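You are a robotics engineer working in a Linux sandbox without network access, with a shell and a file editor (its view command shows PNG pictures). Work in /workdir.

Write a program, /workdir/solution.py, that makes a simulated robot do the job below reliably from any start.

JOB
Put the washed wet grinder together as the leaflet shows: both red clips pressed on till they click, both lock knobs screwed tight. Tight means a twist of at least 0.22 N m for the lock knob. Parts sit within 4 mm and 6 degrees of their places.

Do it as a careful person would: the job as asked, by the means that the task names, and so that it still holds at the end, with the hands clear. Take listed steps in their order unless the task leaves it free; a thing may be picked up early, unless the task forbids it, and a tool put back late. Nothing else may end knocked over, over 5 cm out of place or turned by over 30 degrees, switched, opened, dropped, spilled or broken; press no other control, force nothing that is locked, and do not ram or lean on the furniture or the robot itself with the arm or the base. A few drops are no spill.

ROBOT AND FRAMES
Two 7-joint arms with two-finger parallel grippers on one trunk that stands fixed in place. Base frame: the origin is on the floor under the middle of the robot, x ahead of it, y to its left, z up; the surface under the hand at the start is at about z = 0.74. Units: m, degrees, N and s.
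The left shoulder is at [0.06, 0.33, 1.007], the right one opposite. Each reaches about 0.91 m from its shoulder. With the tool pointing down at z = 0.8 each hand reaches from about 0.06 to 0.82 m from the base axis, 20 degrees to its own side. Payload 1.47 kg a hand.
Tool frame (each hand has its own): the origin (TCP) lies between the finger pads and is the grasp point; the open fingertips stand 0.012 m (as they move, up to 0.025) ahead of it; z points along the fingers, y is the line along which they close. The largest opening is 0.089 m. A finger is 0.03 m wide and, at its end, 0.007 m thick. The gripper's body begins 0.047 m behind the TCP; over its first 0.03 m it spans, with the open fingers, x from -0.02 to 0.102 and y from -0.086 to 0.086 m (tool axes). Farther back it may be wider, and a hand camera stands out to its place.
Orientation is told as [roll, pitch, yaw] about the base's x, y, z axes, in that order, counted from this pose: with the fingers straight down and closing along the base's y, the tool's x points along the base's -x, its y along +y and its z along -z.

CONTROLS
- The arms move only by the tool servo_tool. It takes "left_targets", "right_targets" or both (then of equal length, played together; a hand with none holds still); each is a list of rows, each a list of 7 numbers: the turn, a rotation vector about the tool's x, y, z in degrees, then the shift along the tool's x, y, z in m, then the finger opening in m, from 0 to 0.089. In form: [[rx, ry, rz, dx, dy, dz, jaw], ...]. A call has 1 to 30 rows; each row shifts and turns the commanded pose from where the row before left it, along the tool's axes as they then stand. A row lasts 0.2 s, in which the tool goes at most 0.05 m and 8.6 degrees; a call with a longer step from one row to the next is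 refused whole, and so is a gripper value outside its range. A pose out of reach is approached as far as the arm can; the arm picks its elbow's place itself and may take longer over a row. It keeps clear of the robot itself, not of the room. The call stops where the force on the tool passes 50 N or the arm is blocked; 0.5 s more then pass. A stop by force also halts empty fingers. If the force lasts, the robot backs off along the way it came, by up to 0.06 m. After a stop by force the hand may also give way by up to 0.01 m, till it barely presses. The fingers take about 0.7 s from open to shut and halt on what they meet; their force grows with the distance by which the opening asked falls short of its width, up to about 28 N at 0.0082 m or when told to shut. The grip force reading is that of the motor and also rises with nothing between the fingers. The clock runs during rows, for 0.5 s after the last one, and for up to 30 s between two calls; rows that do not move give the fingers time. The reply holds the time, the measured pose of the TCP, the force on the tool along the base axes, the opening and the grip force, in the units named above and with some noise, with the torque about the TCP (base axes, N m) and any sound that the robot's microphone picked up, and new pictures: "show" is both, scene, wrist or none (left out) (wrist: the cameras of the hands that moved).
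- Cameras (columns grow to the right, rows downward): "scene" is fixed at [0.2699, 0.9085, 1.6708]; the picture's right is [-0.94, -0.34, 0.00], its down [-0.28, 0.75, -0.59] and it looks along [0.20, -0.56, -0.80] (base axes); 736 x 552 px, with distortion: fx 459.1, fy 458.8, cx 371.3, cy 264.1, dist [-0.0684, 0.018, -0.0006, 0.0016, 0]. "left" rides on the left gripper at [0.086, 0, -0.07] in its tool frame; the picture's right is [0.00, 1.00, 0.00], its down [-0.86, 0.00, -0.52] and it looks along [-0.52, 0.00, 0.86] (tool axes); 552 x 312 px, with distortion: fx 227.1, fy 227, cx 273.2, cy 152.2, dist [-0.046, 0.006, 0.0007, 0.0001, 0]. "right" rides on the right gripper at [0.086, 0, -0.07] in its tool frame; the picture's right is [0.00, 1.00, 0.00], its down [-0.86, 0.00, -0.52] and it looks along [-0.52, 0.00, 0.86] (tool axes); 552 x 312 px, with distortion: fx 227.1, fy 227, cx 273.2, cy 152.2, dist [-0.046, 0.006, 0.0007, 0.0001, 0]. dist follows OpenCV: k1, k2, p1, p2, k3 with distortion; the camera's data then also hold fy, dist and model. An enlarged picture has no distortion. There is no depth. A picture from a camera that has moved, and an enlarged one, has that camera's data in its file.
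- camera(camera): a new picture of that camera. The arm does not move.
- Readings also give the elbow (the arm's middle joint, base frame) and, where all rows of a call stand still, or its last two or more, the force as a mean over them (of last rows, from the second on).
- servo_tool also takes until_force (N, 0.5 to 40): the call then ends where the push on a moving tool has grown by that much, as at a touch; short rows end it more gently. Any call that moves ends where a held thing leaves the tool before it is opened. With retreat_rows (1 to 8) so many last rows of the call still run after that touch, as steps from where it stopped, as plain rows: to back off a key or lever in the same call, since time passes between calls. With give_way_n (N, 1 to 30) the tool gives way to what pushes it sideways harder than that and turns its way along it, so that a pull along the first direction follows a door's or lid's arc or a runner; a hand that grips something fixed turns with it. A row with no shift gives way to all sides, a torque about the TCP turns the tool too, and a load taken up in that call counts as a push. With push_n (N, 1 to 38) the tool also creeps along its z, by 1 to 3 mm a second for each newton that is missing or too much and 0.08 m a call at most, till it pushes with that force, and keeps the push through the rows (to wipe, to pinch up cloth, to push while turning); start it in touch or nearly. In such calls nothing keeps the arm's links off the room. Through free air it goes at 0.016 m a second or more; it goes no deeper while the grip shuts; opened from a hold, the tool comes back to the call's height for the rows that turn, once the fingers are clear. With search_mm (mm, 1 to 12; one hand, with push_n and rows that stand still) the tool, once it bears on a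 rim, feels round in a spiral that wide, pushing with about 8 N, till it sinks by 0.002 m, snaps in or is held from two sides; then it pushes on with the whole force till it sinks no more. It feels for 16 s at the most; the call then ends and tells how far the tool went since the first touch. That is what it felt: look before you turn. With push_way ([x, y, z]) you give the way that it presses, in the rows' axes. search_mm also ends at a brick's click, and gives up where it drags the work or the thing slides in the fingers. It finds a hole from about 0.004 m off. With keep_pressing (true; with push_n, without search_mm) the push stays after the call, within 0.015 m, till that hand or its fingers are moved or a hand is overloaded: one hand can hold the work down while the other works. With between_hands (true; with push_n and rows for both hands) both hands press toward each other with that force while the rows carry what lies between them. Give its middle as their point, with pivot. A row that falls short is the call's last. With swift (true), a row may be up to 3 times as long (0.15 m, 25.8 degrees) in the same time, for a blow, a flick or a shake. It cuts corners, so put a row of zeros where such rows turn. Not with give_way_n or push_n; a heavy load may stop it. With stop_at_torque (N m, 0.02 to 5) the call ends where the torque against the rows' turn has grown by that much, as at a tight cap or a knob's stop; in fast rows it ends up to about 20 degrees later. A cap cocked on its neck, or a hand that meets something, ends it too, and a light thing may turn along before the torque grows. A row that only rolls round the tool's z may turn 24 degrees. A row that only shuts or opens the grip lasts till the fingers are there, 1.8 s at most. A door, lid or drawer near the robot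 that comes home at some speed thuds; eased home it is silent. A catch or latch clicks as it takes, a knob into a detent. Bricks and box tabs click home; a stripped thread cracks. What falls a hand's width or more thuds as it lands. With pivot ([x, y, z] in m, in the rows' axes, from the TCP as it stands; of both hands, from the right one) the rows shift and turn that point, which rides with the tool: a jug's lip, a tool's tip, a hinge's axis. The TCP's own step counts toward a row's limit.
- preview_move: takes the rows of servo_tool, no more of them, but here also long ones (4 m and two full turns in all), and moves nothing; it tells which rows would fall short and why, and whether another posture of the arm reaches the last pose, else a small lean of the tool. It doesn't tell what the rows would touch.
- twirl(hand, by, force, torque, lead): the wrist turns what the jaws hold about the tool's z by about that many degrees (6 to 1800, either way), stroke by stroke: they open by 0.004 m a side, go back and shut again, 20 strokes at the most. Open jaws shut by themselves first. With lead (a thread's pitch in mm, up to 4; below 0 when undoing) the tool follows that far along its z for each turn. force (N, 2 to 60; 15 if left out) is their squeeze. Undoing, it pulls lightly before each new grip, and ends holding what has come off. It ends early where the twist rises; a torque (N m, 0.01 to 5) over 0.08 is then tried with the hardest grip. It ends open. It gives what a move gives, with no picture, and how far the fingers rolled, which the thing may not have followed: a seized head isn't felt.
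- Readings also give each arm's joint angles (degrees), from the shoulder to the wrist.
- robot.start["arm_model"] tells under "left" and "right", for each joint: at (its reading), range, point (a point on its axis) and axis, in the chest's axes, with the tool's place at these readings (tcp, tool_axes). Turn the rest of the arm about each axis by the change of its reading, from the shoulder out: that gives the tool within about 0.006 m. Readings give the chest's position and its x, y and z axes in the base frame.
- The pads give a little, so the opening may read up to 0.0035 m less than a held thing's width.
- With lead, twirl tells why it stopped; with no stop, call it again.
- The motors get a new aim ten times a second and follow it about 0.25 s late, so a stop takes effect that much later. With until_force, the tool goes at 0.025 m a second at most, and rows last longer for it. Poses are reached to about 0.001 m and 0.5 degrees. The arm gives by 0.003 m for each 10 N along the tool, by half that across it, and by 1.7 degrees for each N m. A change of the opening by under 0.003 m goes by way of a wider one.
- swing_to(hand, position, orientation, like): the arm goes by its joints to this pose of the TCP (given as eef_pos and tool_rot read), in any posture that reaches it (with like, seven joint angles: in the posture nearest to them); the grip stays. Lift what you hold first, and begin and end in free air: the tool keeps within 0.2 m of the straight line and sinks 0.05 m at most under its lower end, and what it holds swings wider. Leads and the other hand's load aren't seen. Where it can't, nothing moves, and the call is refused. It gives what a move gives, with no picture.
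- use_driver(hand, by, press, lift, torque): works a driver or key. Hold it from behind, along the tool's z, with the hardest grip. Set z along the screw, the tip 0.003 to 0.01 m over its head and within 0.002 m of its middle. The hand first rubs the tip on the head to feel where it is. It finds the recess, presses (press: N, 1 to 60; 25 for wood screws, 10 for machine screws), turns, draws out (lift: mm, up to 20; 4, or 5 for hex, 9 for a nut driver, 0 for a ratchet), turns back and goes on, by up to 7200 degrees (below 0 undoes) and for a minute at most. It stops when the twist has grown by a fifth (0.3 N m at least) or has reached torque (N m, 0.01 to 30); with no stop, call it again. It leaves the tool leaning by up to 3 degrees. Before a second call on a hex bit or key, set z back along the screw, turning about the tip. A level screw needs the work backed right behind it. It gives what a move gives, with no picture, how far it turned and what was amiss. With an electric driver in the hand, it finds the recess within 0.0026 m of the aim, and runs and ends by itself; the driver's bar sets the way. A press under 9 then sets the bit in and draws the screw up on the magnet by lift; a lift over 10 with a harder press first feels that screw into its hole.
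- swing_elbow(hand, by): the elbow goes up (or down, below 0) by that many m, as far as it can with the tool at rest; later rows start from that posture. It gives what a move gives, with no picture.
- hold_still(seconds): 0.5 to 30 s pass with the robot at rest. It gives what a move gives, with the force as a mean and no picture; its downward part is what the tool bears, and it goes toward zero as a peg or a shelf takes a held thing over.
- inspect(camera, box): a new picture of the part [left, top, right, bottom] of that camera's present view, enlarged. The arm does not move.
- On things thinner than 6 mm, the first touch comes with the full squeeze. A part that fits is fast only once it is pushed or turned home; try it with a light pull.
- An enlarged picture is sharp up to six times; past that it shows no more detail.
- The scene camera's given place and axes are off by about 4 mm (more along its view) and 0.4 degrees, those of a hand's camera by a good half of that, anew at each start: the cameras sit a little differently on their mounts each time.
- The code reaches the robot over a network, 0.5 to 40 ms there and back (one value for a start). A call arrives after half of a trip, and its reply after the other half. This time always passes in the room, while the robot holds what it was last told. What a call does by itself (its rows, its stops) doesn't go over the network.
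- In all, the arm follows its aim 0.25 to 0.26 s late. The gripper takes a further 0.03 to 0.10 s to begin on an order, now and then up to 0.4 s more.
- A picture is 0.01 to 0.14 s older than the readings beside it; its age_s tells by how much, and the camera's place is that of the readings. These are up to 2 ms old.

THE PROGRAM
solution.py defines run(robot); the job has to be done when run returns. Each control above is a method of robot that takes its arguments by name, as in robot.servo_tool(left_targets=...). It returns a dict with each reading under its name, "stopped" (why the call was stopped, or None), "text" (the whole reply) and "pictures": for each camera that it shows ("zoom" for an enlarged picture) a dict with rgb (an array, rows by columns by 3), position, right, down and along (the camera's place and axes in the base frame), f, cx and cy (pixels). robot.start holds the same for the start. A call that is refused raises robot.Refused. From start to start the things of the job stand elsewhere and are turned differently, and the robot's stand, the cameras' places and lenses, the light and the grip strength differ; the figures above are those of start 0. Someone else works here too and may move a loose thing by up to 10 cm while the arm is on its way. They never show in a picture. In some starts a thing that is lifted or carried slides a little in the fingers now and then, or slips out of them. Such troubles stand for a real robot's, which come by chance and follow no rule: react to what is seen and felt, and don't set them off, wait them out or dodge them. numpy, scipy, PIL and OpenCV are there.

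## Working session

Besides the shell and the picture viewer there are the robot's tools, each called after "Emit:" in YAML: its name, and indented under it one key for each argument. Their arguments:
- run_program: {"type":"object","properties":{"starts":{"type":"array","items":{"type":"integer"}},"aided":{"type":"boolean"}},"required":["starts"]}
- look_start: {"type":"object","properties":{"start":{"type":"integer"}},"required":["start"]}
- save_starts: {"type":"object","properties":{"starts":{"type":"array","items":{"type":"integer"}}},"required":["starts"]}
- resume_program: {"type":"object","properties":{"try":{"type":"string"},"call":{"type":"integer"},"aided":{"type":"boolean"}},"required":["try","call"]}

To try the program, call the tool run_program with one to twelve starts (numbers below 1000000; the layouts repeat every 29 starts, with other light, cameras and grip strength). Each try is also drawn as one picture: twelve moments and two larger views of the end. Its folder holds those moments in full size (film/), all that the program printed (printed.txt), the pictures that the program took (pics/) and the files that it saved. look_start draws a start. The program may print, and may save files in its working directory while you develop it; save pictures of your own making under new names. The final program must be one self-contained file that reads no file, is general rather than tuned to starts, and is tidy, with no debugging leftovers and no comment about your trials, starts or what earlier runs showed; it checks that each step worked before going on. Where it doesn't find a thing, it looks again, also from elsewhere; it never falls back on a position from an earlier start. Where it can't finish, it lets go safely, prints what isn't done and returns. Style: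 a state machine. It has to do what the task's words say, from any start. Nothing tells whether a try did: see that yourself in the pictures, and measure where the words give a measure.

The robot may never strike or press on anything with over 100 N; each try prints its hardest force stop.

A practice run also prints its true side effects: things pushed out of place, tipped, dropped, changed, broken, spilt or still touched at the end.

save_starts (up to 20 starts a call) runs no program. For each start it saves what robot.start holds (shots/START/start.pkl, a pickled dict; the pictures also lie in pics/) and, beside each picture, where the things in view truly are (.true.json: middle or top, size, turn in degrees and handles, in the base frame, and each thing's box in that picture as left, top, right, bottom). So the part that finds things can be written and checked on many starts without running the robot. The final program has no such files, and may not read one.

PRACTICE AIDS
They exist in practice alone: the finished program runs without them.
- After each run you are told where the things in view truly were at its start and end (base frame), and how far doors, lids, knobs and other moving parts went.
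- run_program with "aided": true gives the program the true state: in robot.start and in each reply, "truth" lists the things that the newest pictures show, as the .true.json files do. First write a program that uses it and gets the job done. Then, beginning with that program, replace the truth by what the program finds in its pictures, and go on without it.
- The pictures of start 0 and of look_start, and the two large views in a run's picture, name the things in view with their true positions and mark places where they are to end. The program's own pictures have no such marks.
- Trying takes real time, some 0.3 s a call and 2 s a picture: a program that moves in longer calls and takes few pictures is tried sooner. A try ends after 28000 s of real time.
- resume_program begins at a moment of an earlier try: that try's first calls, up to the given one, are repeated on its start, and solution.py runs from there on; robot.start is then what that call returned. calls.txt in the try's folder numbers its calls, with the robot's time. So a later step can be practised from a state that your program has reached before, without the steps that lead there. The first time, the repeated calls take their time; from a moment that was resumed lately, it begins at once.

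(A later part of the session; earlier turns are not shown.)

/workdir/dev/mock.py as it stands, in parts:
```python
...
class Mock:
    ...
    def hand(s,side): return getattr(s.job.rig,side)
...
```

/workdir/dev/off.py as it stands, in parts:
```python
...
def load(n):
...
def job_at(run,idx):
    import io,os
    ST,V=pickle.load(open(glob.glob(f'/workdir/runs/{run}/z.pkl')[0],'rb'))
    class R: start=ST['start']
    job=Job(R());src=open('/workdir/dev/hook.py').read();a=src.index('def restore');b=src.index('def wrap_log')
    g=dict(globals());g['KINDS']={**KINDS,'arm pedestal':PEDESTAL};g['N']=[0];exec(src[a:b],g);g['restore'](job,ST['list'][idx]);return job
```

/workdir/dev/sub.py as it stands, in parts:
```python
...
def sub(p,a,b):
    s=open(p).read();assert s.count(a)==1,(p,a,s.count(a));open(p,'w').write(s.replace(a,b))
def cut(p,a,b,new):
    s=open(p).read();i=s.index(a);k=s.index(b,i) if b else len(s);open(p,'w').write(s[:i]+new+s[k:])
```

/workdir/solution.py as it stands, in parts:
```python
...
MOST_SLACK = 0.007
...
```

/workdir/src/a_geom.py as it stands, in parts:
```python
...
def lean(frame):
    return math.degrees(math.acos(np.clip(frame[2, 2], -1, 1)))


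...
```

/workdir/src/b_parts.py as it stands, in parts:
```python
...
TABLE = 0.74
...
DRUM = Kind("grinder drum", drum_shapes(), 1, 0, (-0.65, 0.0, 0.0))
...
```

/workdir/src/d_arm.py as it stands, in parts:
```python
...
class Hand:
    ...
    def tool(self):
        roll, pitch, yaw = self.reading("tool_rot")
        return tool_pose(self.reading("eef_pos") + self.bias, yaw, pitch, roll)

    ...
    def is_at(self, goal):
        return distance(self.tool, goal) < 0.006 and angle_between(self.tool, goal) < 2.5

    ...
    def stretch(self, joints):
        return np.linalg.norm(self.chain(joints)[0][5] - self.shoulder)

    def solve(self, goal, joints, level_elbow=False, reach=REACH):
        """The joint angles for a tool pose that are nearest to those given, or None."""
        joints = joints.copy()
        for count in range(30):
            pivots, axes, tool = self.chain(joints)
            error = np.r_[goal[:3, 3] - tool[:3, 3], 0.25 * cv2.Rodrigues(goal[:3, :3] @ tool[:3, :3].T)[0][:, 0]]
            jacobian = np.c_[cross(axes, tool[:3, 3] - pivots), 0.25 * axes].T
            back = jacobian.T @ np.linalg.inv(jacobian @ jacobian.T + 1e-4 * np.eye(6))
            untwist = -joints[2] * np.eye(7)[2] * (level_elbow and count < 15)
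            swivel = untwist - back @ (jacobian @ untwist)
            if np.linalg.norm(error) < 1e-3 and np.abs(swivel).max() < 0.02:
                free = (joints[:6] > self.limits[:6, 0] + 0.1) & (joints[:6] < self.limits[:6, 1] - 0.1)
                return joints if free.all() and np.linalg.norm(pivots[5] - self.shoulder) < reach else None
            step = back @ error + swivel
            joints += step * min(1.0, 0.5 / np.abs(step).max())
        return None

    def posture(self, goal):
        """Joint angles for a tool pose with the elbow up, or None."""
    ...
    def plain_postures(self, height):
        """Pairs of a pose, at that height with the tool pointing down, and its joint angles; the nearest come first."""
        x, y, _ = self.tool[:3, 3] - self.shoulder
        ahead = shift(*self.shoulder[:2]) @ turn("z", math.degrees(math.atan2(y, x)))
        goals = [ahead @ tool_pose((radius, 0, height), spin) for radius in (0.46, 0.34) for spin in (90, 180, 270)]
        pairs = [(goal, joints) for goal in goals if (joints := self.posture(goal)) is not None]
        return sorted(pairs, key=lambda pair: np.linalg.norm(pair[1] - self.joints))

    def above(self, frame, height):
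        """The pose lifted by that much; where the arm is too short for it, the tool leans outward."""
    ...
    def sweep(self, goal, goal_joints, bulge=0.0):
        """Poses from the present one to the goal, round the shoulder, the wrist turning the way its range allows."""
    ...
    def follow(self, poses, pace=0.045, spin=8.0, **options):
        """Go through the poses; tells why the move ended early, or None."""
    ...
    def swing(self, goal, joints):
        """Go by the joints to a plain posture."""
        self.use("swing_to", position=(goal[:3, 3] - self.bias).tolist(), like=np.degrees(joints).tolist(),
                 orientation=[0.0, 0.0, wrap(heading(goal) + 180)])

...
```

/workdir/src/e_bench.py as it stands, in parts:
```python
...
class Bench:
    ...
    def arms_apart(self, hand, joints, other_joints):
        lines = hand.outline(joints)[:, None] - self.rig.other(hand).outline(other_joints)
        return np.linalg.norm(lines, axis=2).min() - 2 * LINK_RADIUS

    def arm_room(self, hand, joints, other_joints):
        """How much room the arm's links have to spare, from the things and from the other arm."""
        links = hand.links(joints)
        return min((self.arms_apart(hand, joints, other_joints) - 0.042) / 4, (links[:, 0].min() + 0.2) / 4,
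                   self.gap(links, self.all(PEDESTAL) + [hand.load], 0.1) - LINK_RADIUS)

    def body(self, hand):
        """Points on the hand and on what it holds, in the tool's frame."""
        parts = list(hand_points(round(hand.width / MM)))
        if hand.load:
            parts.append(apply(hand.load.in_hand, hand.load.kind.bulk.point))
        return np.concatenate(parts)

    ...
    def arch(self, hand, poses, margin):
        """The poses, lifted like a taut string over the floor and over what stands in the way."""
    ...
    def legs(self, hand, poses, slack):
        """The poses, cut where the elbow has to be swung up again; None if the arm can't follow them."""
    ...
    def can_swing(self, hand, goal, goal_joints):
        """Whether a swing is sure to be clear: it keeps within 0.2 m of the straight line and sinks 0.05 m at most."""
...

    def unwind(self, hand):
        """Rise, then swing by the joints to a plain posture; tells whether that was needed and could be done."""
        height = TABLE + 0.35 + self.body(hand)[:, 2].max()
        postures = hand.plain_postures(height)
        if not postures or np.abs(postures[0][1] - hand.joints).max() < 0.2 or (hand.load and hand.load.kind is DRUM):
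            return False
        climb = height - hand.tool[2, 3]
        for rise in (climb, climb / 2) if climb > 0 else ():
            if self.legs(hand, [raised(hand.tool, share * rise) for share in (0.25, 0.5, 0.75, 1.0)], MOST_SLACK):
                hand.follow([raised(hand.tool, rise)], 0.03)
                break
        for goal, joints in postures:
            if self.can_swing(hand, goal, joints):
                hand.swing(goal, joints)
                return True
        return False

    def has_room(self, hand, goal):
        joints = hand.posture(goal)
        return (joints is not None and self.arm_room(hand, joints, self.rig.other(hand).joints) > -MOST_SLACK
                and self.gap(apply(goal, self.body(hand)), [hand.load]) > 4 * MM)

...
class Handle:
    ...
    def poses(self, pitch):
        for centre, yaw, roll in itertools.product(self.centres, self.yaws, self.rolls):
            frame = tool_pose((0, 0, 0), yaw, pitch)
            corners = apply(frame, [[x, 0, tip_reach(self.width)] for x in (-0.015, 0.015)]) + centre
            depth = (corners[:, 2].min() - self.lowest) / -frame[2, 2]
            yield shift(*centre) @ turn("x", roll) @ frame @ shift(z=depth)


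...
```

```bash
cd /workdir; cat src/h_job.py src/z_main.py; ps aux | grep python | head; cat /tmp/t.py; cat dev/mock.py dev/off.py
```

```text
# ---------------------------------------------------------------- the job

LOOKOUTS = ((0.32, 0.2), (0.32, 0.6), (0.64, 0.6), (0.64, 0.15), (0.64, -0.15), (0.32, -0.22))
CLOSER_LOOKOUTS = tuple(itertools.product((0.28, 0.5, 0.72), (-0.32, -0.05, 0.2, 0.45, 0.72)))
PROBES = np.array([(0, 0, 0), (-1, 0, 0), (1, 0, 0), (0, 1, 0), (0, -1, 0), (-2, 0, 0)]) * MM
PATIENCE = 30
SEATED = 2 * MM
TIGHT = 0.31
LEAD = 1.25


class Job:
    """The state machine: each state is a method that returns the next one.

    `move` is the move in hand; it ends in `seat`, at `spot` on that seat's support, or else on the worktop."""

    def __init__(self, robot):
        self.rig = Rig(robot)
        self.bench = Bench(self.rig)
        self.eyes = Eyes(self.bench)
        self.planner = Planner(self.bench)
        self.move = self.seat = self.spot = self.suspect = None
        self.views = []
        self.effort = self.searches = self.tries = 0

    @property
    def open_seats(self):
        return [seat for seat in SEATS if all(thing.seat is not seat for thing in self.bench.things)]

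    def run(self):
        state = self.survey
        while state:
            state = self.attempt(state)

    def attempt(self, state):
        try:
            return state()
        except (Setback, ValueError, IndexError, cv2.error) as setback:
            print(f"{state.__name__}: {setback}")
            self.effort += 2
            return self.recover if self.effort <= PATIENCE else self.give_up

    # finding the parts

    def survey(self):
        self.eyes.find_leaflet()
        for place in LOOKOUTS:
            hand = self.eyes.look_out(np.r_[place, TABLE], 0.45, (180, 90, 270))
            if hand:
                view = hand.picture()
                self.eyes.refine_leaflet(view)
                self.eyes.scan(hand, view)
        return self.search if self.bench.missing() else self.calibrate

    def search(self):
        """Look again, first at the place where something went amiss, then from other places, till nothing is missing."""
        spins = np.roll([180, 90, 270, 30], self.searches)
        self.searches += 1
        places = list(CLOSER_LOOKOUTS)
        doubtful = [thing.middle[:2] for thing in self.bench.loose() if thing.score <= CLEAR]
        if self.suspect is None and doubtful:
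            self.suspect = doubtful[0]
        if self.suspect is not None:
            places = [self.suspect] + sorted(places, key=lambda place: np.linalg.norm(self.suspect - place))
        self.suspect = None
        for count, place in enumerate(places):
            hand = self.eyes.look_out(np.r_[place, TABLE], 0.38, spins)
            if hand:
                view = hand.picture()
                if not count:
                    self.eyes.recheck(hand, view)
                self.eyes.scan(hand, view)
                if not self.bench.missing():
                    break
        return self.choose

    def calibrate(self):
        for hand in self.rig.hands:
            if not hand.calibrated:
                self.eyes.calibrate(hand)
        if not any(hand.calibrated for hand in self.rig.hands):
            self.bench.things.remove(self.bench.one(BASE))
            raise Setback("the base couldn't be measured")
        self.eyes.refit()
        self.bench.note_places()
        return self.choose

    def examine(self):
        """See which way up a part lies that may have fallen over."""
        thing = next(thing for thing in self.bench.loose(self.open_seats[0].kind) if thing.upset)
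        thing.upset, views = False, self.eyes.view_round(thing)
        if not views or self.eyes.tell_rest(thing, views):
            return self.choose
        self.forget(thing)
        return self.search

    def review(self):
        """A part didn't go on: see whether the machine is still as it was."""
        self.bench.one(BASE).upset, views = False, self.eyes.view_machine()
        if views:
            self.eyes.find_machine(views)
        return self.choose

    def choose(self):
        """Plan the next move: a fallen part is stood up, an upright one goes to its seat."""
        self.move = self.seat = None
        self.effort += 1
        if not self.open_seats:
            return self.finish
        if self.effort > PATIENCE:
            return self.give_up
        kind = self.open_seats[0].kind
        loose = self.bench.loose(kind)
        if not loose or not self.bench.all(BASE):
            raise Setback(f"the {(BASE if loose else kind).name} wasn't found")
        if not any(hand.calibrated for hand in self.rig.hands):
            return self.calibrate
        if self.bench.one(BASE).upset:
            return self.review
        if any(thing.upset for thing in loose):
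            return self.examine
        fallen = [thing for thing in loose if lean(thing.frame) > FALLEN]
        first = (fallen or loose)[0]
        self.move = (self.planner.righting(first) if fallen else self.way_to_seat(loose)) or self.planner.clearing(first)
        if self.move is None:
            self.suspect = first.middle[:2]
            raise Setback(f"no way was found to grip the {kind.name}")
        self.move.thing.frame, self.tries = self.move.origin, 0
        return self.approach

    def way_to_seat(self, loose):
        """The move that takes one of the parts to a seat or, where that is hard, to a spot from which it is easier."""
        seats = [seat for seat in self.open_seats if seat.kind is loose[0].kind]
        support = self.bench.one(seats[0].support).frame
        fitters = {hand: cost for hand, cost in zip(self.rig.hands, (0.0, 1.5)) if hand.calibrated}
        targets = [frame for seat in seats for frame in alike(seat.kind, support @ seat.frame)]
        move = direct = cheapest(self.planner.fitting(fitters, thing, seats[0], targets) for thing in loose)
        if direct is None or direct.cost > DEAR:
            move = cheapest([direct] + [self.planner.staging(fitters, thing, seats[0], targets) for thing in loose])
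        if move and move is direct:
            self.spot = inverse(support) @ move.target
            self.seat = min(seats, key=lambda seat: distance(seat.frame, self.spot))
        return move

    # taking a part

    def approach(self):
        """Come over the part in two stages, measuring it at each."""
        move, hand, thing = self.move, self.move.hand, self.move.thing
        clear = move.grip.depth + 0.012
        self.bench.make_way(hand)
        hand.set_jaw(min(hand.jaw, move.opening))
        if not self.bench.travel(hand, hand.above(thing.frame @ move.grip.frame, clear + 0.06)):
            raise Setback(f"there is no way to the {thing.kind.name}")
        hand.set_jaw(move.opening)
        for nearer in (False, True):
            if nearer:
                hand.go([raised(thing.frame @ move.grip.frame, clear)], 0.005, until_force=7)
                hand.wait()
            if not self.eyes.relocate(hand, thing):
                self.forget(thing)
                return self.search
            if distance(thing.frame, move.origin) > 0.006 or angle_between(thing.frame, move.origin) > 8:
                return self.choose
        return self.take

    def take(self):
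        move, hand, thing = self.move, self.move.hand, self.move.thing
        goal = thing.frame @ move.grip.frame
        self.eyes.all_upright = False
        hand.go([raised(goal, hand.tool[2, 3] - goal[2, 3] - 0.003), goal], 0.004, until_force=7)
        hand.set_jaw(0)
        if not self.holds():
            raise Setback(f"the fingers missed the {thing.kind.name}")
        self.eyes.measure_grip(hand, thing, move.grip)
        hand.load, move.origin = thing, thing.frame
        return self.lift

    def lift(self):
        hand, thing = self.move.hand, self.move.thing
        if thing.kind is DRUM:
            hand.go([self.holding(tipped(thing.frame, angle)) for angle in np.linspace(0, HANGING, 18)[1:]], 0.008, 2.5)
        hand.go([raised(hand.command, 0.025)], 0.008)
        return self.carry

    def holds(self):
        """Whether the fingers stand as far apart as the part is wide; a fallen one may turn between them."""
        width = self.move.grip.width
        least = width / 3 if lean(self.move.origin) > FALLEN else width - 0.0045
        return least < self.move.hand.width < width + 0.003

    def holding(self, frame):
        """The tool's pose at which the held part is at that pose."""
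        return frame @ inverse(self.move.thing.in_hand)

    @property
    def landing(self):
        """The tool's pose at which the held part comes to rest."""
        target = self.move.target
        return self.holding(tipped(on_foot(target), HANGING) if self.move.thing.kind is DRUM else target)

    @property
    def entry(self):
        return self.seat.entry if self.seat else 0.0

    @property
    def shortfall(self):
        """How far the held part is above the place that it can be pushed to."""
        return self.move.hand.tool[2, 3] - self.landing[2, 3] - (self.seat.thread if self.seat else 0.0)

    # putting it in place

    def carry(self):
        """Take the part over its place, stopping where the camera can still see the seat under it."""
        hand = self.move.hand
        if not any(self.bench.travel(hand, hand.above(self.landing, self.entry + HOVER + more)) for more in (0.045, 0.0)):
            raise Setback(f"there is no way to carry the {hand.load.kind.name}")
        if not self.holds():
            raise Setback(f"the {hand.load.kind.name} is no longer in the fingers")
        if not self.seat and hand.load.kind is not DRUM:
            return self.set_down
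        self.eyes.measure_slide(hand)
        if self.seat:
            self.views = self.eyes.view_support(hand, self.bench.one(self.seat.support), self.move.target)
        hand.go([hand.above(self.landing, self.entry + HOVER)], 0.005, until_force=7)
        return self.align

    def set_down(self):
        """Lower the part till it meets the worktop."""
        hand = self.move.hand
        if not hand.feel([raised(self.landing, HOVER)], 0.005, 6):
            hand.feel([raised(self.landing, -0.013)], 0.003, 6)
        return self.release

    def align(self):
        """Measure the part and its support with the same camera, so that the camera's errors cancel."""
        move, hand = self.move, self.move.hand
        self.eyes.measure_slide(hand)
        if self.seat:
            support = self.bench.one(self.seat.support)
            self.views = self.views + self.eyes.view_support(hand, support, move.target)
            move.target = self.eyes.measure_support(hand, support, self.views) @ self.spot
        self.views = []
        return self.insert

    def insert(self):
        """Lower the part till it touches; each further try aims a little to another side."""
        hand, self.rig.sounds = self.move.hand, []
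        goal = shift(*apply(turn("z", heading(self.landing)), PROBES[self.tries])) @ self.landing
        for rise in (0.014, 0.009, 0.004):
            hand.go([raised(goal, self.entry + rise)], 0.005, until_force=7)
        if not hand.feel([raised(goal, -0.013)], 0.002, 4 if hand.load.kind is DRUM else 6) and not self.clicked():
            raise Setback(f"the {hand.load.kind.name} met nothing at its place")
        hand.wait()
        return self.settle

    def settle(self):
        """Go on by the kind of part, and by how far down it has got."""
        kind = self.move.thing.kind
        if kind is DRUM:
            return self.roll_down
        if kind is CLIP:
            return self.click
        if self.shortfall > SEATED:
            return self.ease
        return self.screw if kind is KNOB else self.release

    def ease(self):
        """The part has stopped short: see whether it slid in the fingers, else let it find its way in under a push."""
        hand = self.move.hand
        for options in ({}, {"give_way_n": 2}, {"search_mm": 4}):
            if options:
                hand.press_down(8, 10, **options)
            self.eyes.measure_slide(hand)
            if self.shortfall <= SEATED:
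                return self.settle
        return self.retry

    def retry(self):
        """Lift the part off, to measure and try again."""
        hand = self.move.hand
        if self.tries + 1 == len(PROBES):
            raise Setback(f"the {hand.load.kind.name} doesn't go on")
        self.tries += 1
        hand.go([raised(hand.tool, max(0.0, self.entry - self.shortfall) + 0.012)], 0.005, until_force=15)
        return self.carry

    def roll_down(self):
        hand, target = self.move.hand, self.move.target
        if self.shortfall > 0.005:
            raise Setback("the drum met something above its place")
        last = 3.2 if on_foot(target) is not target else 0.0
        hand.go([self.holding(tipped(on_foot(target), angle)) for angle in np.linspace(HANGING, last, 18)], 0.006, 2)
        hand.go([self.holding(target)], 0.003, 1)
        return self.release

    def click(self):
        """Press the clip on till it is heard to take."""
        hand = self.move.hand
        if not self.clicked():
            hand.feel([raised(hand.tool, -0.008)], 0.001, 9)
        return self.release if self.clicked() else self.retry

    def clicked(self):
        return self.move.thing.kind is CLIP and any("snap" in sound or "click" in sound for sound in self.rig.sounds)

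    def screw(self):
        """Turn the knob down its stud till it is tight on the lock arm."""
        hand = self.move.hand
        tight = any("rose to the torque" in hand.use("twirl", by=1800, force=15, torque=TIGHT, lead=LEAD)["text"]
                    for _ in range(6))
        if tight and self.shortfall + self.seat.thread < 0.005:
            hand.jaw = hand.width
            return self.release
        for _ in range(3):
            hand.use("twirl", by=-900, force=15, lead=-LEAD)
        hand.set_jaw(0)
        return self.retry

    def release(self):
        move, hand, thing = self.move, self.move.hand, self.move.thing
        thing.frame = nearest_alike(thing.kind, hand.tool @ thing.in_hand, move.target)
        hand.set_jaw(move.grip.width + RELEASE)
        hand.load = None
        self.withdraw(hand, move.grip.depth + 0.01)
        return self.verify if self.seat else self.check_spot

    def withdraw(self, hand, clear):
        """Lift the hand off the part, and on to where the camera has it all in view."""
        start = hand.tool
        if hand.follow([raised(start, clear)], 0.005, until_force=10) not in (None, SHORT):
            raise Setback("the hand is caught")
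        hand.follow([hand.above(start, clear + 0.03)], 0.02)

    def check_spot(self):
        """See how a part stands that has been put down on the worktop."""
        move, thing = self.move, self.move.thing
        thing.frame, thing.upset = move.target, lean(move.origin) > FALLEN
        if thing.upset or self.eyes.relocate(move.hand, thing):
            return self.choose
        self.forget(thing)
        return self.search

    def verify(self):
        """See that the part is in its seat. If it doesn't show there, it is looked for on the worktop."""
        move, hand, thing, kind = self.move, self.move.hand, self.move.thing, self.seat.kind
        support = self.bench.one(self.seat.support)
        place = nearest_alike(kind, support.frame @ self.seat.frame, move.target if kind.period else support.frame)
        seen = self.eyes.measure_fitted(hand, thing)
        for spin in (180, 90, 270):
            if not sits(kind, seen, place) and self.eyes.look_from(hand, thing.middle, 0.2, spin):
                again = self.eyes.measure_fitted(hand, thing)
                seen = seen if again is None else again
        if seen is not None and not sits(kind, seen, place):
            thing.frame = seen
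            raise Setback(f"the {kind.name} doesn't sit right")
        thing.frame = place @ turn("z", heading(inverse(place) @ seen)) if kind is CRADLE and seen is not None else place
        thing.support, thing.seat, thing.score = support, self.seat, CLEAR if seen is None else 1.0
        self.planner.failed, self.effort = [], 0
        return self.search if seen is None else self.choose

    # when something goes wrong

    def forget(self, thing):
        self.suspect = thing.middle[:2]
        self.bench.things.remove(thing)

    def recover(self):
        """Get clear and look again. What is still held is put back or, where that has failed too, put down."""
        move = self.move
        if move is None:
            return self.search
        hand, thing = move.hand, move.thing
        self.planner.failed.append((hand, move.origin @ move.grip.frame))
        hand.wait(3)
        if hand.load and self.holds() and move.target is not move.origin:
            hand.follow([raised(hand.tool, 0.03)], 0.005, until_force=15)
            self.bench.one(BASE).upset = bool(self.seat)
            move.target, self.seat, self.tries = move.origin, None, 0
            return self.carry
        self.move, self.suspect, thing.upset = None, thing.middle[:2], len(thing.kind.rests) > 1
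        if hand.load:
            thing.frame = hand.tool @ thing.in_hand
            self.forget(thing)
        self.let_go(hand, move)
        return self.search

    def let_go(self, hand, move):
        """Lower whatever is in the fingers till it rests, open them and lift them clear."""
        if hand.load and hand.width > 1.5 * MM:
            hand.follow([raised(hand.tool, TABLE - hand.tool[2, 3])], 0.004, until_force=6)
        hand.load = None
        hand.set_jaw(max(hand.jaw, move.grip.width + RELEASE))
        self.withdraw(hand, move.grip.depth + 0.01)

    def give_up(self):
        if self.move:
            with contextlib.suppress(Setback):
                self.let_go(self.move.hand, self.move)
        return self.finish

    def finish(self):
        for hand in self.rig.hands:
            with contextlib.suppress(Setback):
                self.bench.travel(hand, hand.park)
        undone = [seat.kind.name for seat in self.open_seats]
        unseen = [thing.kind.name for thing in self.bench.things if thing.seat and thing.score <= CLEAR]
        print("Not done: " + ", ".join(undone) if undone else "The grinder is put together.")
        if unseen:
            print("Felt to go home but not seen there: " + ", ".join(unseen))
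        return None


def sits(kind, frame, place):
    """Whether a part seen at `frame` is in its place; the cradle is free to turn on its bush.

    A clip has clicked and a knob has come tight by now, so it is enough that they show."""
    if frame is None or kind in (CLIP, KNOB):
        return frame is not None
    off = inverse(place) @ nearest_alike(kind, frame, place)
    x, y, z = apply(off, kind.middle) - kind.middle
    slant = math.degrees(math.asin(abs(off[2, 0]))) if kind is STONE else lean(off)
    return math.hypot(x, y) < 0.0055 and abs(z) < 0.0035 and slant < 6 and abs(heading(off)) < (20 if kind is CRADLE else 8)


def run(robot):
    Job(robot).run()
agent    32180  0.0  0.0   7696  3120 ?        S    05:30   0:00 timeout 560 python3 dev/plan_test.py 0,1,2,3,4,5,6,7,8,9,10,11,12,13,14
agent    32280  0.0  0.0   4320  2700 ?        S    05:31   0:00 grep python
exec(open('/workdir/dev/mock.py').read())
for run,idxs in (('024_start11',(59,60,80)),('024_start2',(28,)),('025_start38',(23,164)),('025_start36',(23,))):
  for idx in idxs:
    job=job_at(run,idx);m=Mock(job)
    for h in job.rig.hands:
        q=np.degrees(h.joints).round();t0=time.time();m.log=[];p=h.tool[:3,3].round(2)
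        goal=h.above(job.landing,HOVER+0.045) if h.load else h.park
        ok=job.bench.travel(h,goal)
        print(run,idx,h.side,q,p,'tangled',tangled(np.radians(q)),h.load and h.load.kind.name,ok,m.log,'%.1fs'%(time.time()-t0),flush=True)
exec(open('/workdir/dev/off.py').read())
class Mock:
    class Refused(Exception): pass
    def __init__(s,job): s.job=job;s.start=job.rig.robot.start;job.rig.robot=s;s.log=[]
    def rep(s,h,q,text=''):
        tool=h.chain(q)[2];y,p,r=Rotation.from_matrix(tool[:3,:3]@TOOL_DOWN).as_euler('ZYX',degrees=True)
        return {h.side+'_eef_pos':tool[:3,3]-h.bias,h.side+'_tool_rot':[r,p,y],h.side+'_joint angles':np.degrees(q),'stopped':None,'text':text}
    def hand(s,side): return getattr(s.job.rig,side)
    def servo_tool(s,**a):
        side='left' if 'left_targets' in a else 'right';h=s.hand(side);q=h.joints;T=h.command;text=''
        for row in a[side+'_targets']:
            T=T@pose(row[3:6],rotation(np.radians(row[:3])));n=h.solve(T,q)
            if n is None: text='out of reach';break
            q=n
        s.log.append(f"servo {side[0]}{len(a[side+'_targets'])}{text}");return {**s.rep(h,q,text),side+'_grip_width':h.width if h.load else row[6]}
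    def swing_elbow(s,hand,by):
        h=s.hand(hand);q=h.levelled(h.joints);s.log.append('elbow');return s.rep(h,h.joints if q is None else q)
    def swing_to(s,hand,position,orientation,like):
        h=s.hand(hand);q=h.solve(tool_pose(np.array(position)+h.bias,orientation[2],orientation[1],orientation[0]),np.radians(like));s.log.append(f'swing {np.round(like)} {np.abs(np.degrees(q)-like).max():.1f}');return s.rep(h,q)
import sys,glob,pickle,time; sys.path.insert(0,'/workdir/dev')
for f in sorted(glob.glob('/workdir/src/[a-y]_*.py')): exec(compile(open(f).read(),f,'exec'))
from mont import mont
np.set_printoptions(suppress=True,linewidth=200)
class Fake:
    def __init__(s,n): s.start=pickle.load(open(f'/workdir/shots/{n}/start.pkl','rb'))
KINDS={k.name:k for k in (BASE,LEAFLET,COUPLER,DRUM,BUSH,CRADLE,STONE,CLIP,WIPER,LID,ARM,KNOB)}
def truth_frame(t):
    off={'grinder base':(0.047,0),'green wiper':(0.005,0.012),'lock arm':(0.0875,0),'leaflet':(0,0.0965)}.get(t['name'],(0,0))
    return shift(*t['centre'][:2],TABLE)@turn('z',t['yaw'])@shift(-off[0],-off[1])
def load(n):
    d=glob.glob(f'/workdir/runs/01[123]_start{n}/z.pkl')[0]
    S,T,log=pickle.load(open(d,'rb'))
    mounts={'left':np.eye(4),'right':np.eye(4)};V=[]
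    for tag,side,pic,tool,w in S:
        v=View(pic,mounts[side]);v.tool=tool;v.screens=[(finger_shape(w,1.2),tool)];v.tag=tag;v.side=side;V.append(v)
    things=[Thing(KINDS[t['name']],truth_frame(t)) for t in T]
    if n==9: things=[t for t in things if not(t.kind is CRADLE and t.frame[0,3]>0.28)]
    return V,things,log
def draw(v,items,scale=1,screens=(),gamma=0.8):
    im=cv2.resize(v.rgb,None,fx=scale,fy=scale,interpolation=cv2.INTER_CUBIC)
    im=np.clip((im/255.)**gamma*255,0,255).astype(np.uint8)
    for shape,frame in items:
        m=Match(v,shape,frame,screens)
        for p in m.pixels: cv2.circle(im,tuple(np.round(((p+0.5)*scale-0.5)*16).astype(int).tolist()),10,(0,255,0),-1,cv2.LINE_AA,4)
    return im
def load_cal(n):
    V,things,log=load(n);M=pickle.load(open('/workdir/dev/mounts.pkl','rb'))[n]
    for v in V:
        if v.side=='left': v.mount[:]=M[0]
        elif n not in (9,10,12): v.mount[:]=M[1]
    return [v for v in V if v.tag=='survey'],things
def run_data(run):
    ST,V=pickle.load(open(glob.glob(f'/workdir/runs/{run}/z.pkl')[0],'rb'));out={}
    for d in V:
        pic=dict(d['pic']);pic['rgb']=cv2.imdecode(pic['rgb'],1);v=View(pic,d['mount']);v.tool=v.stated@inverse(CAMERA);v.screens=[(finger_shape(d['width'],1.2),v.tool)];v.truth=d['truth'];v.side=d['side'];v.grip=d['width'];out[d['n']]=v
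    return ST,out
def things_of(S):
    out=[]
    for name,d,*_ in S['things']:
        t=Thing({**KINDS,'arm pedestal':PEDESTAL}[name],None);t.__dict__.update(d);out.append(t)
    for t,e in zip(out,S['things']):
        if len(e)>2 and e[2] is not None: t.support=out[e[2]]
    return out
def save(ims,name='a',cols=2):
    h=max(i.shape[0] for i in ims);w=max(i.shape[1] for i in ims)
    ims=[cv2.copyMakeBorder(i,0,h-i.shape[0],0,w-i.shape[1],0) for i in ims]
    while len(ims)%cols: ims.append(np.zeros_like(ims[0]))
    cv2.imwrite(f'/workdir/pics/{name}.png',np.vstack([np.hstack(ims[i:i+cols]) for i in range(0,len(ims),cols)])[...,::-1])
def job_at(run,idx):
    import io,os
    ST,V=pickle.load(open(glob.glob(f'/workdir/runs/{run}/z.pkl')[0],'rb'))
    class R: start=ST['start']
    job=Job(R());src=open('/workdir/dev/hook.py').read();a=src.index('def restore');b=src.index('def wrap_log')
    g=dict(globals());g['KINDS']={**KINDS,'arm pedestal':PEDESTAL};g['N']=[0];exec(src[a:b],g);g['restore'](job,ST['list'][idx]);return job
```

```bash
cd /workdir; export OMP_NUM_THREADS=1 OPENBLAS_NUM_THREADS=1; cat > /tmp/u.py <<'E'
exec(open('/workdir/dev/mock.py').read())
job=job_at('024_start11',59);m=Mock(job);h=job.rig.right;b=job.bench
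print(np.degrees(h.joints).round(),h.tool.round(3),h.stretch(h.joints),np.degrees(h.limits).round())
print('left',job.rig.left.tool[:3,3],b.arm_room(h,h.joints,job.rig.left.joints),b.arms_apart(h,h.joints,job.rig.left.joints))
gj=h.posture(h.park);print(np.degrees(gj).round(),b.has_room(h,h.park))
for bulge in (0,-0.08,-0.16):
    sw=h.sweep(h.park,gj,bulge);poses=b.arch(h,sw,0.03)
    print(bulge,None if poses is None else [p[:3,3].round(3).tolist() for p in poses[:5]])
    if poses:
        j=h.joints
        for p in poses:
            k=h.solve(p,j,reach=1)
            if k is None: print('none');break
            j=k;print(np.degrees(j).round(),round(h.stretch(j),3),round(b.arm_room(h,j,job.rig.left.joints),3))
E
python3 /tmp/u.py 2>&1 | head -70
```

```text
[ 49.  59. -10.  20.   8. 101.  87.] [[ 0.755 -0.656  0.001  0.515]
 [-0.656 -0.755  0.004  0.168]
 [-0.002 -0.003 -1.     1.013]
 [ 0.     0.     0.     1.   ]] 0.6486365259541004 [[-175.  175.]
 [-116.  118.]
 [-175.  175.]
 [  -3.  181.]
 [-175.  175.]
 [ -95.  178.]
 [-175.  175.]]
left [0.33077985 0.54914216 1.10128717] 0.04000000000000001 0.2690177275220016
[-10. -37.  -0. 121.  -0.  96. -10.] True
0 [[0.515, 0.168, 1.037], [0.522, 0.145, 1.045], [0.528, 0.121, 1.049], [0.532, 0.098, 1.052], [0.536, 0.074, 1.055]]
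none
-0.08 [[0.515, 0.168, 1.037], [0.516, 0.14, 1.045], [0.516, 0.112, 1.048], [0.515, 0.085, 1.051], [0.513, 0.058, 1.054]]
none
-0.16 [[0.515, 0.168, 1.037], [0.511, 0.137, 1.044], [0.506, 0.107, 1.047], [0.5, 0.077, 1.05], [0.493, 0.049, 1.053]]
none
```

```bash
cd /workdir; export OMP_NUM_THREADS=1 OPENBLAS_NUM_THREADS=1; cat dev/sub.py; cat > /tmp/e.py <<'E'
exec(open('/workdir/dev/sub.py').read())
cut(E,'    def unwind(self, hand):','    def has_room(','''    def unwind(self, hand):
        """Rise, then swing by the joints to a plain posture; tells whether the hand has moved."""
        start, height = hand.tool, TABLE + 0.35 + self.body(hand)[:, 2].max()
        postures = hand.plain_postures(height)
        if not postures or np.abs(postures[0][1] - hand.joints).max() < 0.2 or (hand.load and hand.load.kind is DRUM):
            return False
        climb = height - start[2, 3]
        for rise in (climb, climb / 2, climb / 4) if climb > 0 else ():
            poses = [hand.above(start, share * rise) for share in (0.25, 0.5, 0.75, 1.0)]
            if self.legs(hand, poses, MOST_SLACK):
                hand.follow(poses, 0.03)
                break
        for goal, joints in postures:
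            if self.can_swing(hand, goal, joints):
                hand.swing(goal, joints)
                return True
        return not hand.is_at(start)

''')
E
python3 /tmp/e.py; sed -i 's/n=h.solve(T,q)$/n=h.solve(T,q,reach=0.655)/' dev/mock.py; python3 /tmp/t.py; cat /tmp/plan.out
```

```text
A,B,C,D,E,F,G,H=[__import__('glob').glob(f'/workdir/src/{k}_*.py')[0] for k in 'abcdefgh']
def sub(p,a,b):
    s=open(p).read();assert s.count(a)==1,(p,a,s.count(a));open(p,'w').write(s.replace(a,b))
def cut(p,a,b,new):
    s=open(p).read();i=s.index(a);k=s.index(b,i) if b else len(s);open(p,'w').write(s[:i]+new+s[k:])
024_start11 59 left [-29. -25.  -7. 119.  -3.  86. -36.] [0.33 0.55 1.1 ] tangled False None True [] 0.0s
024_start11 59 right [ 49.  59. -10.  20.   8. 101.  87.] [0.51 0.17 1.01] tangled False None False [] 2.1s
024_start11 60 left [  7. -52.  19. 171.  37.  17. -24.] [0.41 0.21 1.  ] tangled False None True ['servo l10'] 0.2s
024_start11 60 right [ 49.  58.  -9.  22.   8. 101.  87.] [0.51 0.17 1.01] tangled False None False [] 1.8s
024_start11 80 left [  9. -25.  44. 165. -19. -11. -51.] [ 0.32 -0.01  0.92] tangled False None True ['servo l3', 'elbow', 'servo l12', 'elbow', 'servo l5', 'elbow', 'servo l6'] 0.9s
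024_start11 80 right [48. 54. -3. 29.  2. 98. 88.] [0.51 0.17 1.02] tangled False None True ['servo r15', 'elbow', 'servo r3'] 0.7s
024_start2 28 left [  78.  -40.  -72.   95.  142.  -95. -175.] [0.34 0.53 1.09] tangled True None True ['swing [-36. -26.  -0. 120.  -0.  86. -90.] 0.0', 'servo l9'] 0.2s
024_start2 28 right [  60.   -9.  -13.  147.   -3.   42. -146.] [ 0.31 -0.06  0.86] tangled False None True ['servo r26'] 0.3s
025_start38 23 left [-83. -25.  92. 106.  26.  75.  46.] [0.52 0.16 1.  ] tangled False None True ['elbow', 'servo l11', 'elbow', 'servo l4'] 0.3s
025_start38 23 right [  1. -37.  -7. 121.  -4.  96.  -5.] [ 0.33 -0.38  1.14] tangled False None True [] 0.0s
025_start38 164 left [-83. -47. 153.  86.  -6.  45.  81.] [ 0.28 -0.29  0.8 ] tangled False lock knob True ['elbow', 'servo l10'] 0.2s
025_start38 164 right [  2. -38.  -8. 121.  -5.  96.  -4.] [ 0.33 -0.38  1.14] tangled False None True [] 0.0s
025_start36 23 left [-75.  -9.  86. 111.   9.  70.  52.] [0.52 0.21 1.  ] tangled False None True ['servo l5', 'elbow', 'servo l9', 'elbow'] 0.2s
025_start36 23 right [  2. -37.  -8. 121.  -5.  96.  -5.] [ 0.33 -0.38  1.14] tangled False None True [] 0.0s
0 54 s: coupler l 1.8 | drum l 0.7 | bush l 5.0 | cradle l 0.2 | stone r 4.0 | stone RELAY r 5.1 | stone l 2.5 | clip l 3.9 p12 | clip RELAY r 8.1 p12 | clip l 3.0 p12 | wiper l 1.5 | wiper l 2.8 | lid l 0.3 | arm r 1.5 | knob l 0.6 | knob r 2.5
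```

```bash
cd /workdir; export OMP_NUM_THREADS=1 OPENBLAS_NUM_THREADS=1; cat > /tmp/u.py <<'E'
exec(open('/workdir/dev/mock.py').read())
job=job_at('024_start11',59);m=Mock(job);h=job.rig.right;b=job.bench
print(h.plain_postures(TABLE+0.36))
for r in (0.01,0.02,0.04,0.09):
    p=h.above(h.tool,r);print(r,p[:3,3],180-lean(p),h.posture(p), h.solve(p,h.joints,reach=0.66))
E
python3 /tmp/u.py 2>&1 | tail -8
```

```text
       [ 0.        ,  0.        ,  0.        ,  1.        ]]), array([ 0.83101291, -0.05741292, -0.00002106,  1.72417823, -0.00002929,  1.47472458, -1.57089497])), (array([[-0.73868598,  0.67404972,  0.        ,  0.2893769 ],
       [ 0.67404972,  0.73868598,  0.        , -0.07884677],
       [ 0.        ,  0.        , -1.        ,  1.1       ],
       [ 0.        ,  0.        ,  0.        ,  1.        ]]), array([ 0.83102841, -0.45981002, -0.00006553,  2.10017959, -0.00002324,  1.50093568, -1.57090548]))]
0.01 [0.51485259 0.16825032 1.02284711] 4.198838711581487 [0.83030505 0.74386038 0.00006496 0.83111402 0.00177947 1.49252008 1.5457566 ] None
0.02 [0.51485259 0.16825032 1.03284711] 8.198198419482281 [0.83032122 0.64020241 0.00004288 0.99409608 0.00188564 1.36378544 1.54552053] None
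0.04 [0.51485259 0.16825032 1.05284711] 8.198198419482281 [0.83032826 0.66489773 0.000007   0.89570685 0.00188255 1.43739326 1.54563937] None
0.09 [0.51485259 0.16825032 1.10284711] 12.197976559259303 [0.83028205 0.63739636 0.00005811 0.81729404 0.00189338 1.47345726 1.54570015] None
```

```bash
cd /workdir; export OMP_NUM_THREADS=1 OPENBLAS_NUM_THREADS=1; cat > /tmp/e.py <<'E'
exec(open('/workdir/dev/sub.py').read())
sub(D,'''        """The joint angles for a tool pose that are nearest to those given, or None."""
        joints = joints.copy()
''','''        """The joint angles for a tool pose that are nearest to those given, with the elbow bent; or None."""
        joints = joints.copy()
        joints[3] = max(joints[3], 0.6)
''')
E
python3 /tmp/e.py; python3 /tmp/t.py 2>&1 | head -6; cat dev/hook.py | head -120
```

```text
024_start11 59 left [-29. -25.  -7. 119.  -3.  86. -36.] [0.33 0.55 1.1 ] tangled False None True [] 0.0s
024_start11 59 right [ 49.  59. -10.  20.   8. 101.  87.] [0.51 0.17 1.01] tangled False None True ['servo r14', 'elbow', 'servo r4'] 0.9s
024_start11 60 left [  7. -52.  19. 171.  37.  17. -24.] [0.41 0.21 1.  ] tangled False None True ['servo l10'] 0.3s
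024_start11 60 right [ 49.  58.  -9.  22.   8. 101.  87.] [0.51 0.17 1.01] tangled False None True ['servo r14', 'elbow', 'servo r4'] 0.7s
024_start11 80 left [  9. -25.  44. 165. -19. -11. -51.] [ 0.32 -0.01  0.92] tangled False None True ['servo l3', 'elbow', 'servo l12', 'elbow', 'servo l5', 'elbow', 'servo l6'] 1.2s
024_start11 80 right [48. 54. -3. 29.  2. 98. 88.] [0.51 0.17 1.02] tangled False None True ['servo r15', 'elbow', 'servo r3'] 0.7s


# ======================================================= DEV HOOK
import pickle, time, base64, zlib, traceback
KINDS={k.name:k for k in (BASE,LEAFLET,COUPLER,DRUM,BUSH,CRADLE,STONE,CLIP,WIPER,LID,ARM,KNOB,PEDESTAL)}
LOG=open('log.txt','w');N=[0];VIEWS=[];TRUTH=[];STATES={}
def log(*a): print(*a,file=LOG,flush=True)
def f3(v,k=1000): return '['+' '.join(f'{x*k:.1f}' for x in v)+']'
def fp(F): return f3(F[:3,3]-[0,0,TABLE])+' h%.1f l%.1f'%(heading(F),lean(F))
def fd(F): return f3(F[:3,3])+f3(np.degrees(rotation_vector(F)),1)
def truth_frame(t):
    off={'grinder base':(0.045,0),'green wiper':(0.005,0.012),'lock arm':(0.0875,0),'leaflet':(0,0.0965)}.get(t['name'],(0,0))
    return shift(*t['centre'][:2],t['foot_top_z'][0])@turn('z',t['yaw'])@shift(-off[0],-off[1])
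_call=Rig.call
def call(self,control,**a):
    N[0]+=1
    r=_call(self,control,**a)
    if r.get('truth'): TRUTH[:]=r['truth']+[t for t in TRUTH if not any(u['name']==t['name'] and np.linalg.norm(np.subtract(u['centre'],t['centre']))<(0.02 if KINDS.get(t['name'],BASE).count>1 else 9) for u in r['truth'])]
    side=a.get('hand') or ('left' if 'left_targets' in a else 'right' if 'right_targets' in a else None)
    if side:
        h=self.left if side=='left' else self.right
        opt={k:v for k,v in a.items() if not k.endswith('targets') and k!='hand'}
        n=len(a.get(side+'_targets',[]))
        snd=[l for l in r['text'].split('\n') if not l.startswith(('left_','right_','clock','chest')) and 'joints allow a turn' not in l]
        log(f"  {N[0]} t{r.get('clock',0):.0f} {control[:5]} {side[0]} n{n} {opt or ''} p{f3(h.tool[:3,3]-[0,0,TABLE])} F{f3(h.force,1)} T{f3(h.reading('wrist_torque'),100)} w{h.width*1000:.1f} g{h.reading('gripper_force'):.0f} Q{f3(h.reading('joint angles'),1)} {' | '.join(snd)[:400]}")
    return r
Rig.call=call
_as_view=Hand.as_view
def as_view(self,pic):
    v=_as_view(self,pic)
    if N[0]:
        VIEWS.append(dict(n=N[0],side=self.side,pic={**{k:pic[k] for k in pic if k!='rgb'},'rgb':cv2.imencode('.png',pic['rgb'])[1]},mount=self.mount.copy(),width=self.width,truth=list(TRUTH)))
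    return v
Hand.as_view=as_view
def snapshot(job,state):
    b=job.bench;mv=job.move;ix=lambda t:b.things.index(t) if t in b.things else None;sx=lambda s:None if s is None else SEATS.index(s)
    return dict(n=N[0],state=state.__name__,things=[(t.kind.name,dict(frame=t.frame,score=t.score,in_hand=t.in_hand,upset=t.upset,seat=sx(t.seat)),ix(t.support)) for t in b.things],places=b.places,
        hands=[dict(mount=h.mount.copy(),command=h.command,bias=h.bias,jaw=h.jaw,calibrated=h.calibrated,load=ix(h.load)) for h in job.rig.hands],
        seat=sx(job.seat),upright=job.eyes.all_upright,
        job={k:v for k,v in job.__dict__.items() if k not in('rig','bench','eyes','planner','move','seat','views')},sounds=list(job.rig.sounds),failed=[(h.side,f) for h,f in job.planner.failed],
        move=mv and dict(cost=mv.cost,hand=mv.hand.side,thing=ix(mv.thing),kind=mv.thing.kind.name,frame=mv.thing.frame,grip=mv.grip.__dict__,opening=mv.opening,target=mv.target,origin=mv.origin),
        reply={k:v for k,v in job.rig.reply.items() if k not in('pictures','truth','arm_model')})
def restore(job,S):
    b=job.bench;b.things=[]
    for name,d,_ in S['things']:
        t=Thing(KINDS[name],None);t.__dict__.update(d);b.things.append(t)
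        if t.seat is not None: t.seat=SEATS[t.seat]
    for t,(_,_,i) in zip(b.things,S['things']): t.support=None if i is None else b.things[i]
    b.places=S['places'];H={'left':job.rig.left,'right':job.rig.right}
    for h,d in zip(job.rig.hands,S['hands']):
        h.mount[:]=d['mount'];h.bias=d['bias'];h.command=d['command'];h.jaw=d['jaw'];h.calibrated=d['calibrated'];h.load=None if d['load'] is None else b.things[d['load']]
    job.rig.sounds=S['sounds'];job.planner.failed=[(H[s],f) for s,f in S['failed']]
    m=S['move']
    if 'upright' in S:
        job.__dict__.update(S['job']);job.seat=None if S['seat'] is None else SEATS[S['seat']];job.eyes.all_upright=S['upright']
    else:
        for t in b.things:
            if t.support: t.seat=min((s for s in SEATS if s.kind is t.kind),key=lambda s:distance(t.support.frame@s.frame,t.frame))
        if m: m={**m,'grip':dict(frame=m['grip'],width=m['handle']['width'],depth=KINDS[m['kind']].high[2]-m['handle']['lowest'],cost=0)}
    if m:
        job.move=Move(m['cost'],H[m['hand']],Thing(KINDS[m['kind']],m['frame']) if m['thing'] is None else b.things[m['thing']],Grip(**m['grip']),m['opening'],m['target']);job.move.origin=m['origin']
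    job.rig.reply={**job.rig.reply,**S['reply']};N[0]=S['n']
    return getattr(job,S['state'])
def wrap_log(cls,name,after):
    if not hasattr(cls,name): return
    f=getattr(cls,name)
    def g(self,*a,**k):
        t0=time.process_time();r=f(self,*a,**k)
        try: log(f' {name} {time.process_time()-t0:.1f}s',after(self,r,*a))
        except Exception as e: log(' logfail',name,e)
        return r
    setattr(cls,name,g)
def vs_truth(thing):
    T=[t for t in TRUTH if t['name']==thing.kind.name]
    if not T: return ''
    t=min(T,key=lambda t:np.linalg.norm(t['centre']-thing.middle))
    return f"true {fp(truth_frame(t))} tilt{t['tilt']}"
RATE=[];LASTIN={}
_quality=Match.quality
def quality(self,*a):
    q=_quality(self,*a);RATE.append(q);return q
Match.quality=quality
def R2(n=12):
    r=np.round(RATE[-n:],2);RATE.clear();return r
def things_log(b):
    return ''.join(f"\n    {t.kind.name} {t.score:.2f} {fp(t.frame)} {vs_truth(t)}" for t in b.things if t.kind is not PEDESTAL and not t.support)+f" missing {[k.name for k in b.missing()]}"
wrap_log(Eyes,'calibrate',lambda e,r,h:f"{h.calibrated} {R2()} mount {fd(h.mount)} base {fp(e.bench.one(BASE).frame)} {vs_truth(e.bench.one(BASE))}")
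wrap_log(Eyes,'refit',lambda e,r:things_log(e.bench))
wrap_log(Eyes,'scan',lambda e,r,h,v:(R2(),[k.name for k in e.bench.missing()])[1])
wrap_log(Eyes,'refine_leaflet',lambda e,r,v:(R2(),[f'{fp(t.frame)} {vs_truth(t)}' for t in e.bench.all(LEAFLET)])[1])
wrap_log(Eyes,'tell_rest',lambda e,r,t,v:(R2(),f'{t.kind.name} views {len(v)} {t.score:.2f} {fp(t.frame)} z{f3(t.frame[:3,2],1)} up{f3(t.frame[2,:3],1)} {vs_truth(t)}')[1])
wrap_log(Eyes,'sight_closely',lambda e,r,h,k,f,s,*a:(R2(),r and f"{k.name} {r.score:.2f} q{r.quality:.2f} m{r.misfit:.1f} s{r.share:.2f} {fp(r.frame)} {vs_truth(Thing(k,r.frame))}")[1])
def _grip(e,r,h,t,g):
    LASTIN[0]=t.in_hand;return f"{fp(t.frame)} {vs_truth(t)}"
wrap_log(Eyes,'measure_grip',_grip)
def _slide(e,r,h):
    t=h.load;old=h.tool@LASTIN.get(0,t.in_hand);new=h.tool@t.in_hand;LASTIN[0]=t.in_hand
    return f"{R2(7)} slide {fd(inverse(old)@new)} at {fp(new)} {vs_truth(Thing(t.kind,new))}"
wrap_log(Eyes,'measure_slide',_slide)
wrap_log(Eyes,'measure_support',lambda e,r,h,s,v:f"{R2(4)} {fp(r)} {vs_truth(s)}")
wrap_log(Eyes,'measure_fitted',lambda e,r,h,t:f"{R2(1)} {r is not None and fp(r)} {vs_truth(t)}")
wrap_log(Eyes,'find_again',lambda e,r,t,g,v:f'{R2(6)} {t.kind.name} {fp(t.frame)} views {len(v)}')
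def aided_survey(job):
    b=job.bench
    b.things+=[Thing(KINDS[n],np.array(F)) for n,F in LAYOUTS[min(LAYOUTS,key=lambda k:layout_gap(job,k))]]
    return job.calibrate
def layout_gap(job,k):
    return sum(min([np.linalg.norm(np.array(F)[:2,3]-truth_frame(t)[:2,3]) for n,F in LAYOUTS[k] if n==t['name']]+[1]) for t in job.rig.robot.start['truth'] if t['name'] in KINDS)
def run(robot):
    if RESUME:
        start,S=pickle.loads(zlib.decompress(base64.b64decode(RESUME)))
        class Proxy:
            def __getattr__(s,k): return start if k=='start' else getattr(robot,k)
        job=Job(Proxy());state=restore(job,S)
    else:
        start={**robot.start,'pictures':{s:{**robot.start['pictures'][s],'rgb':np.zeros(robot.start['pictures'][s]['rgb'].shape,np.uint8)} for s in('left','right','scene')}}
        job=Job(robot);state=job.survey
    STATES['start']=start;t00=time.time()
    def logged(state):
        def inner():
```

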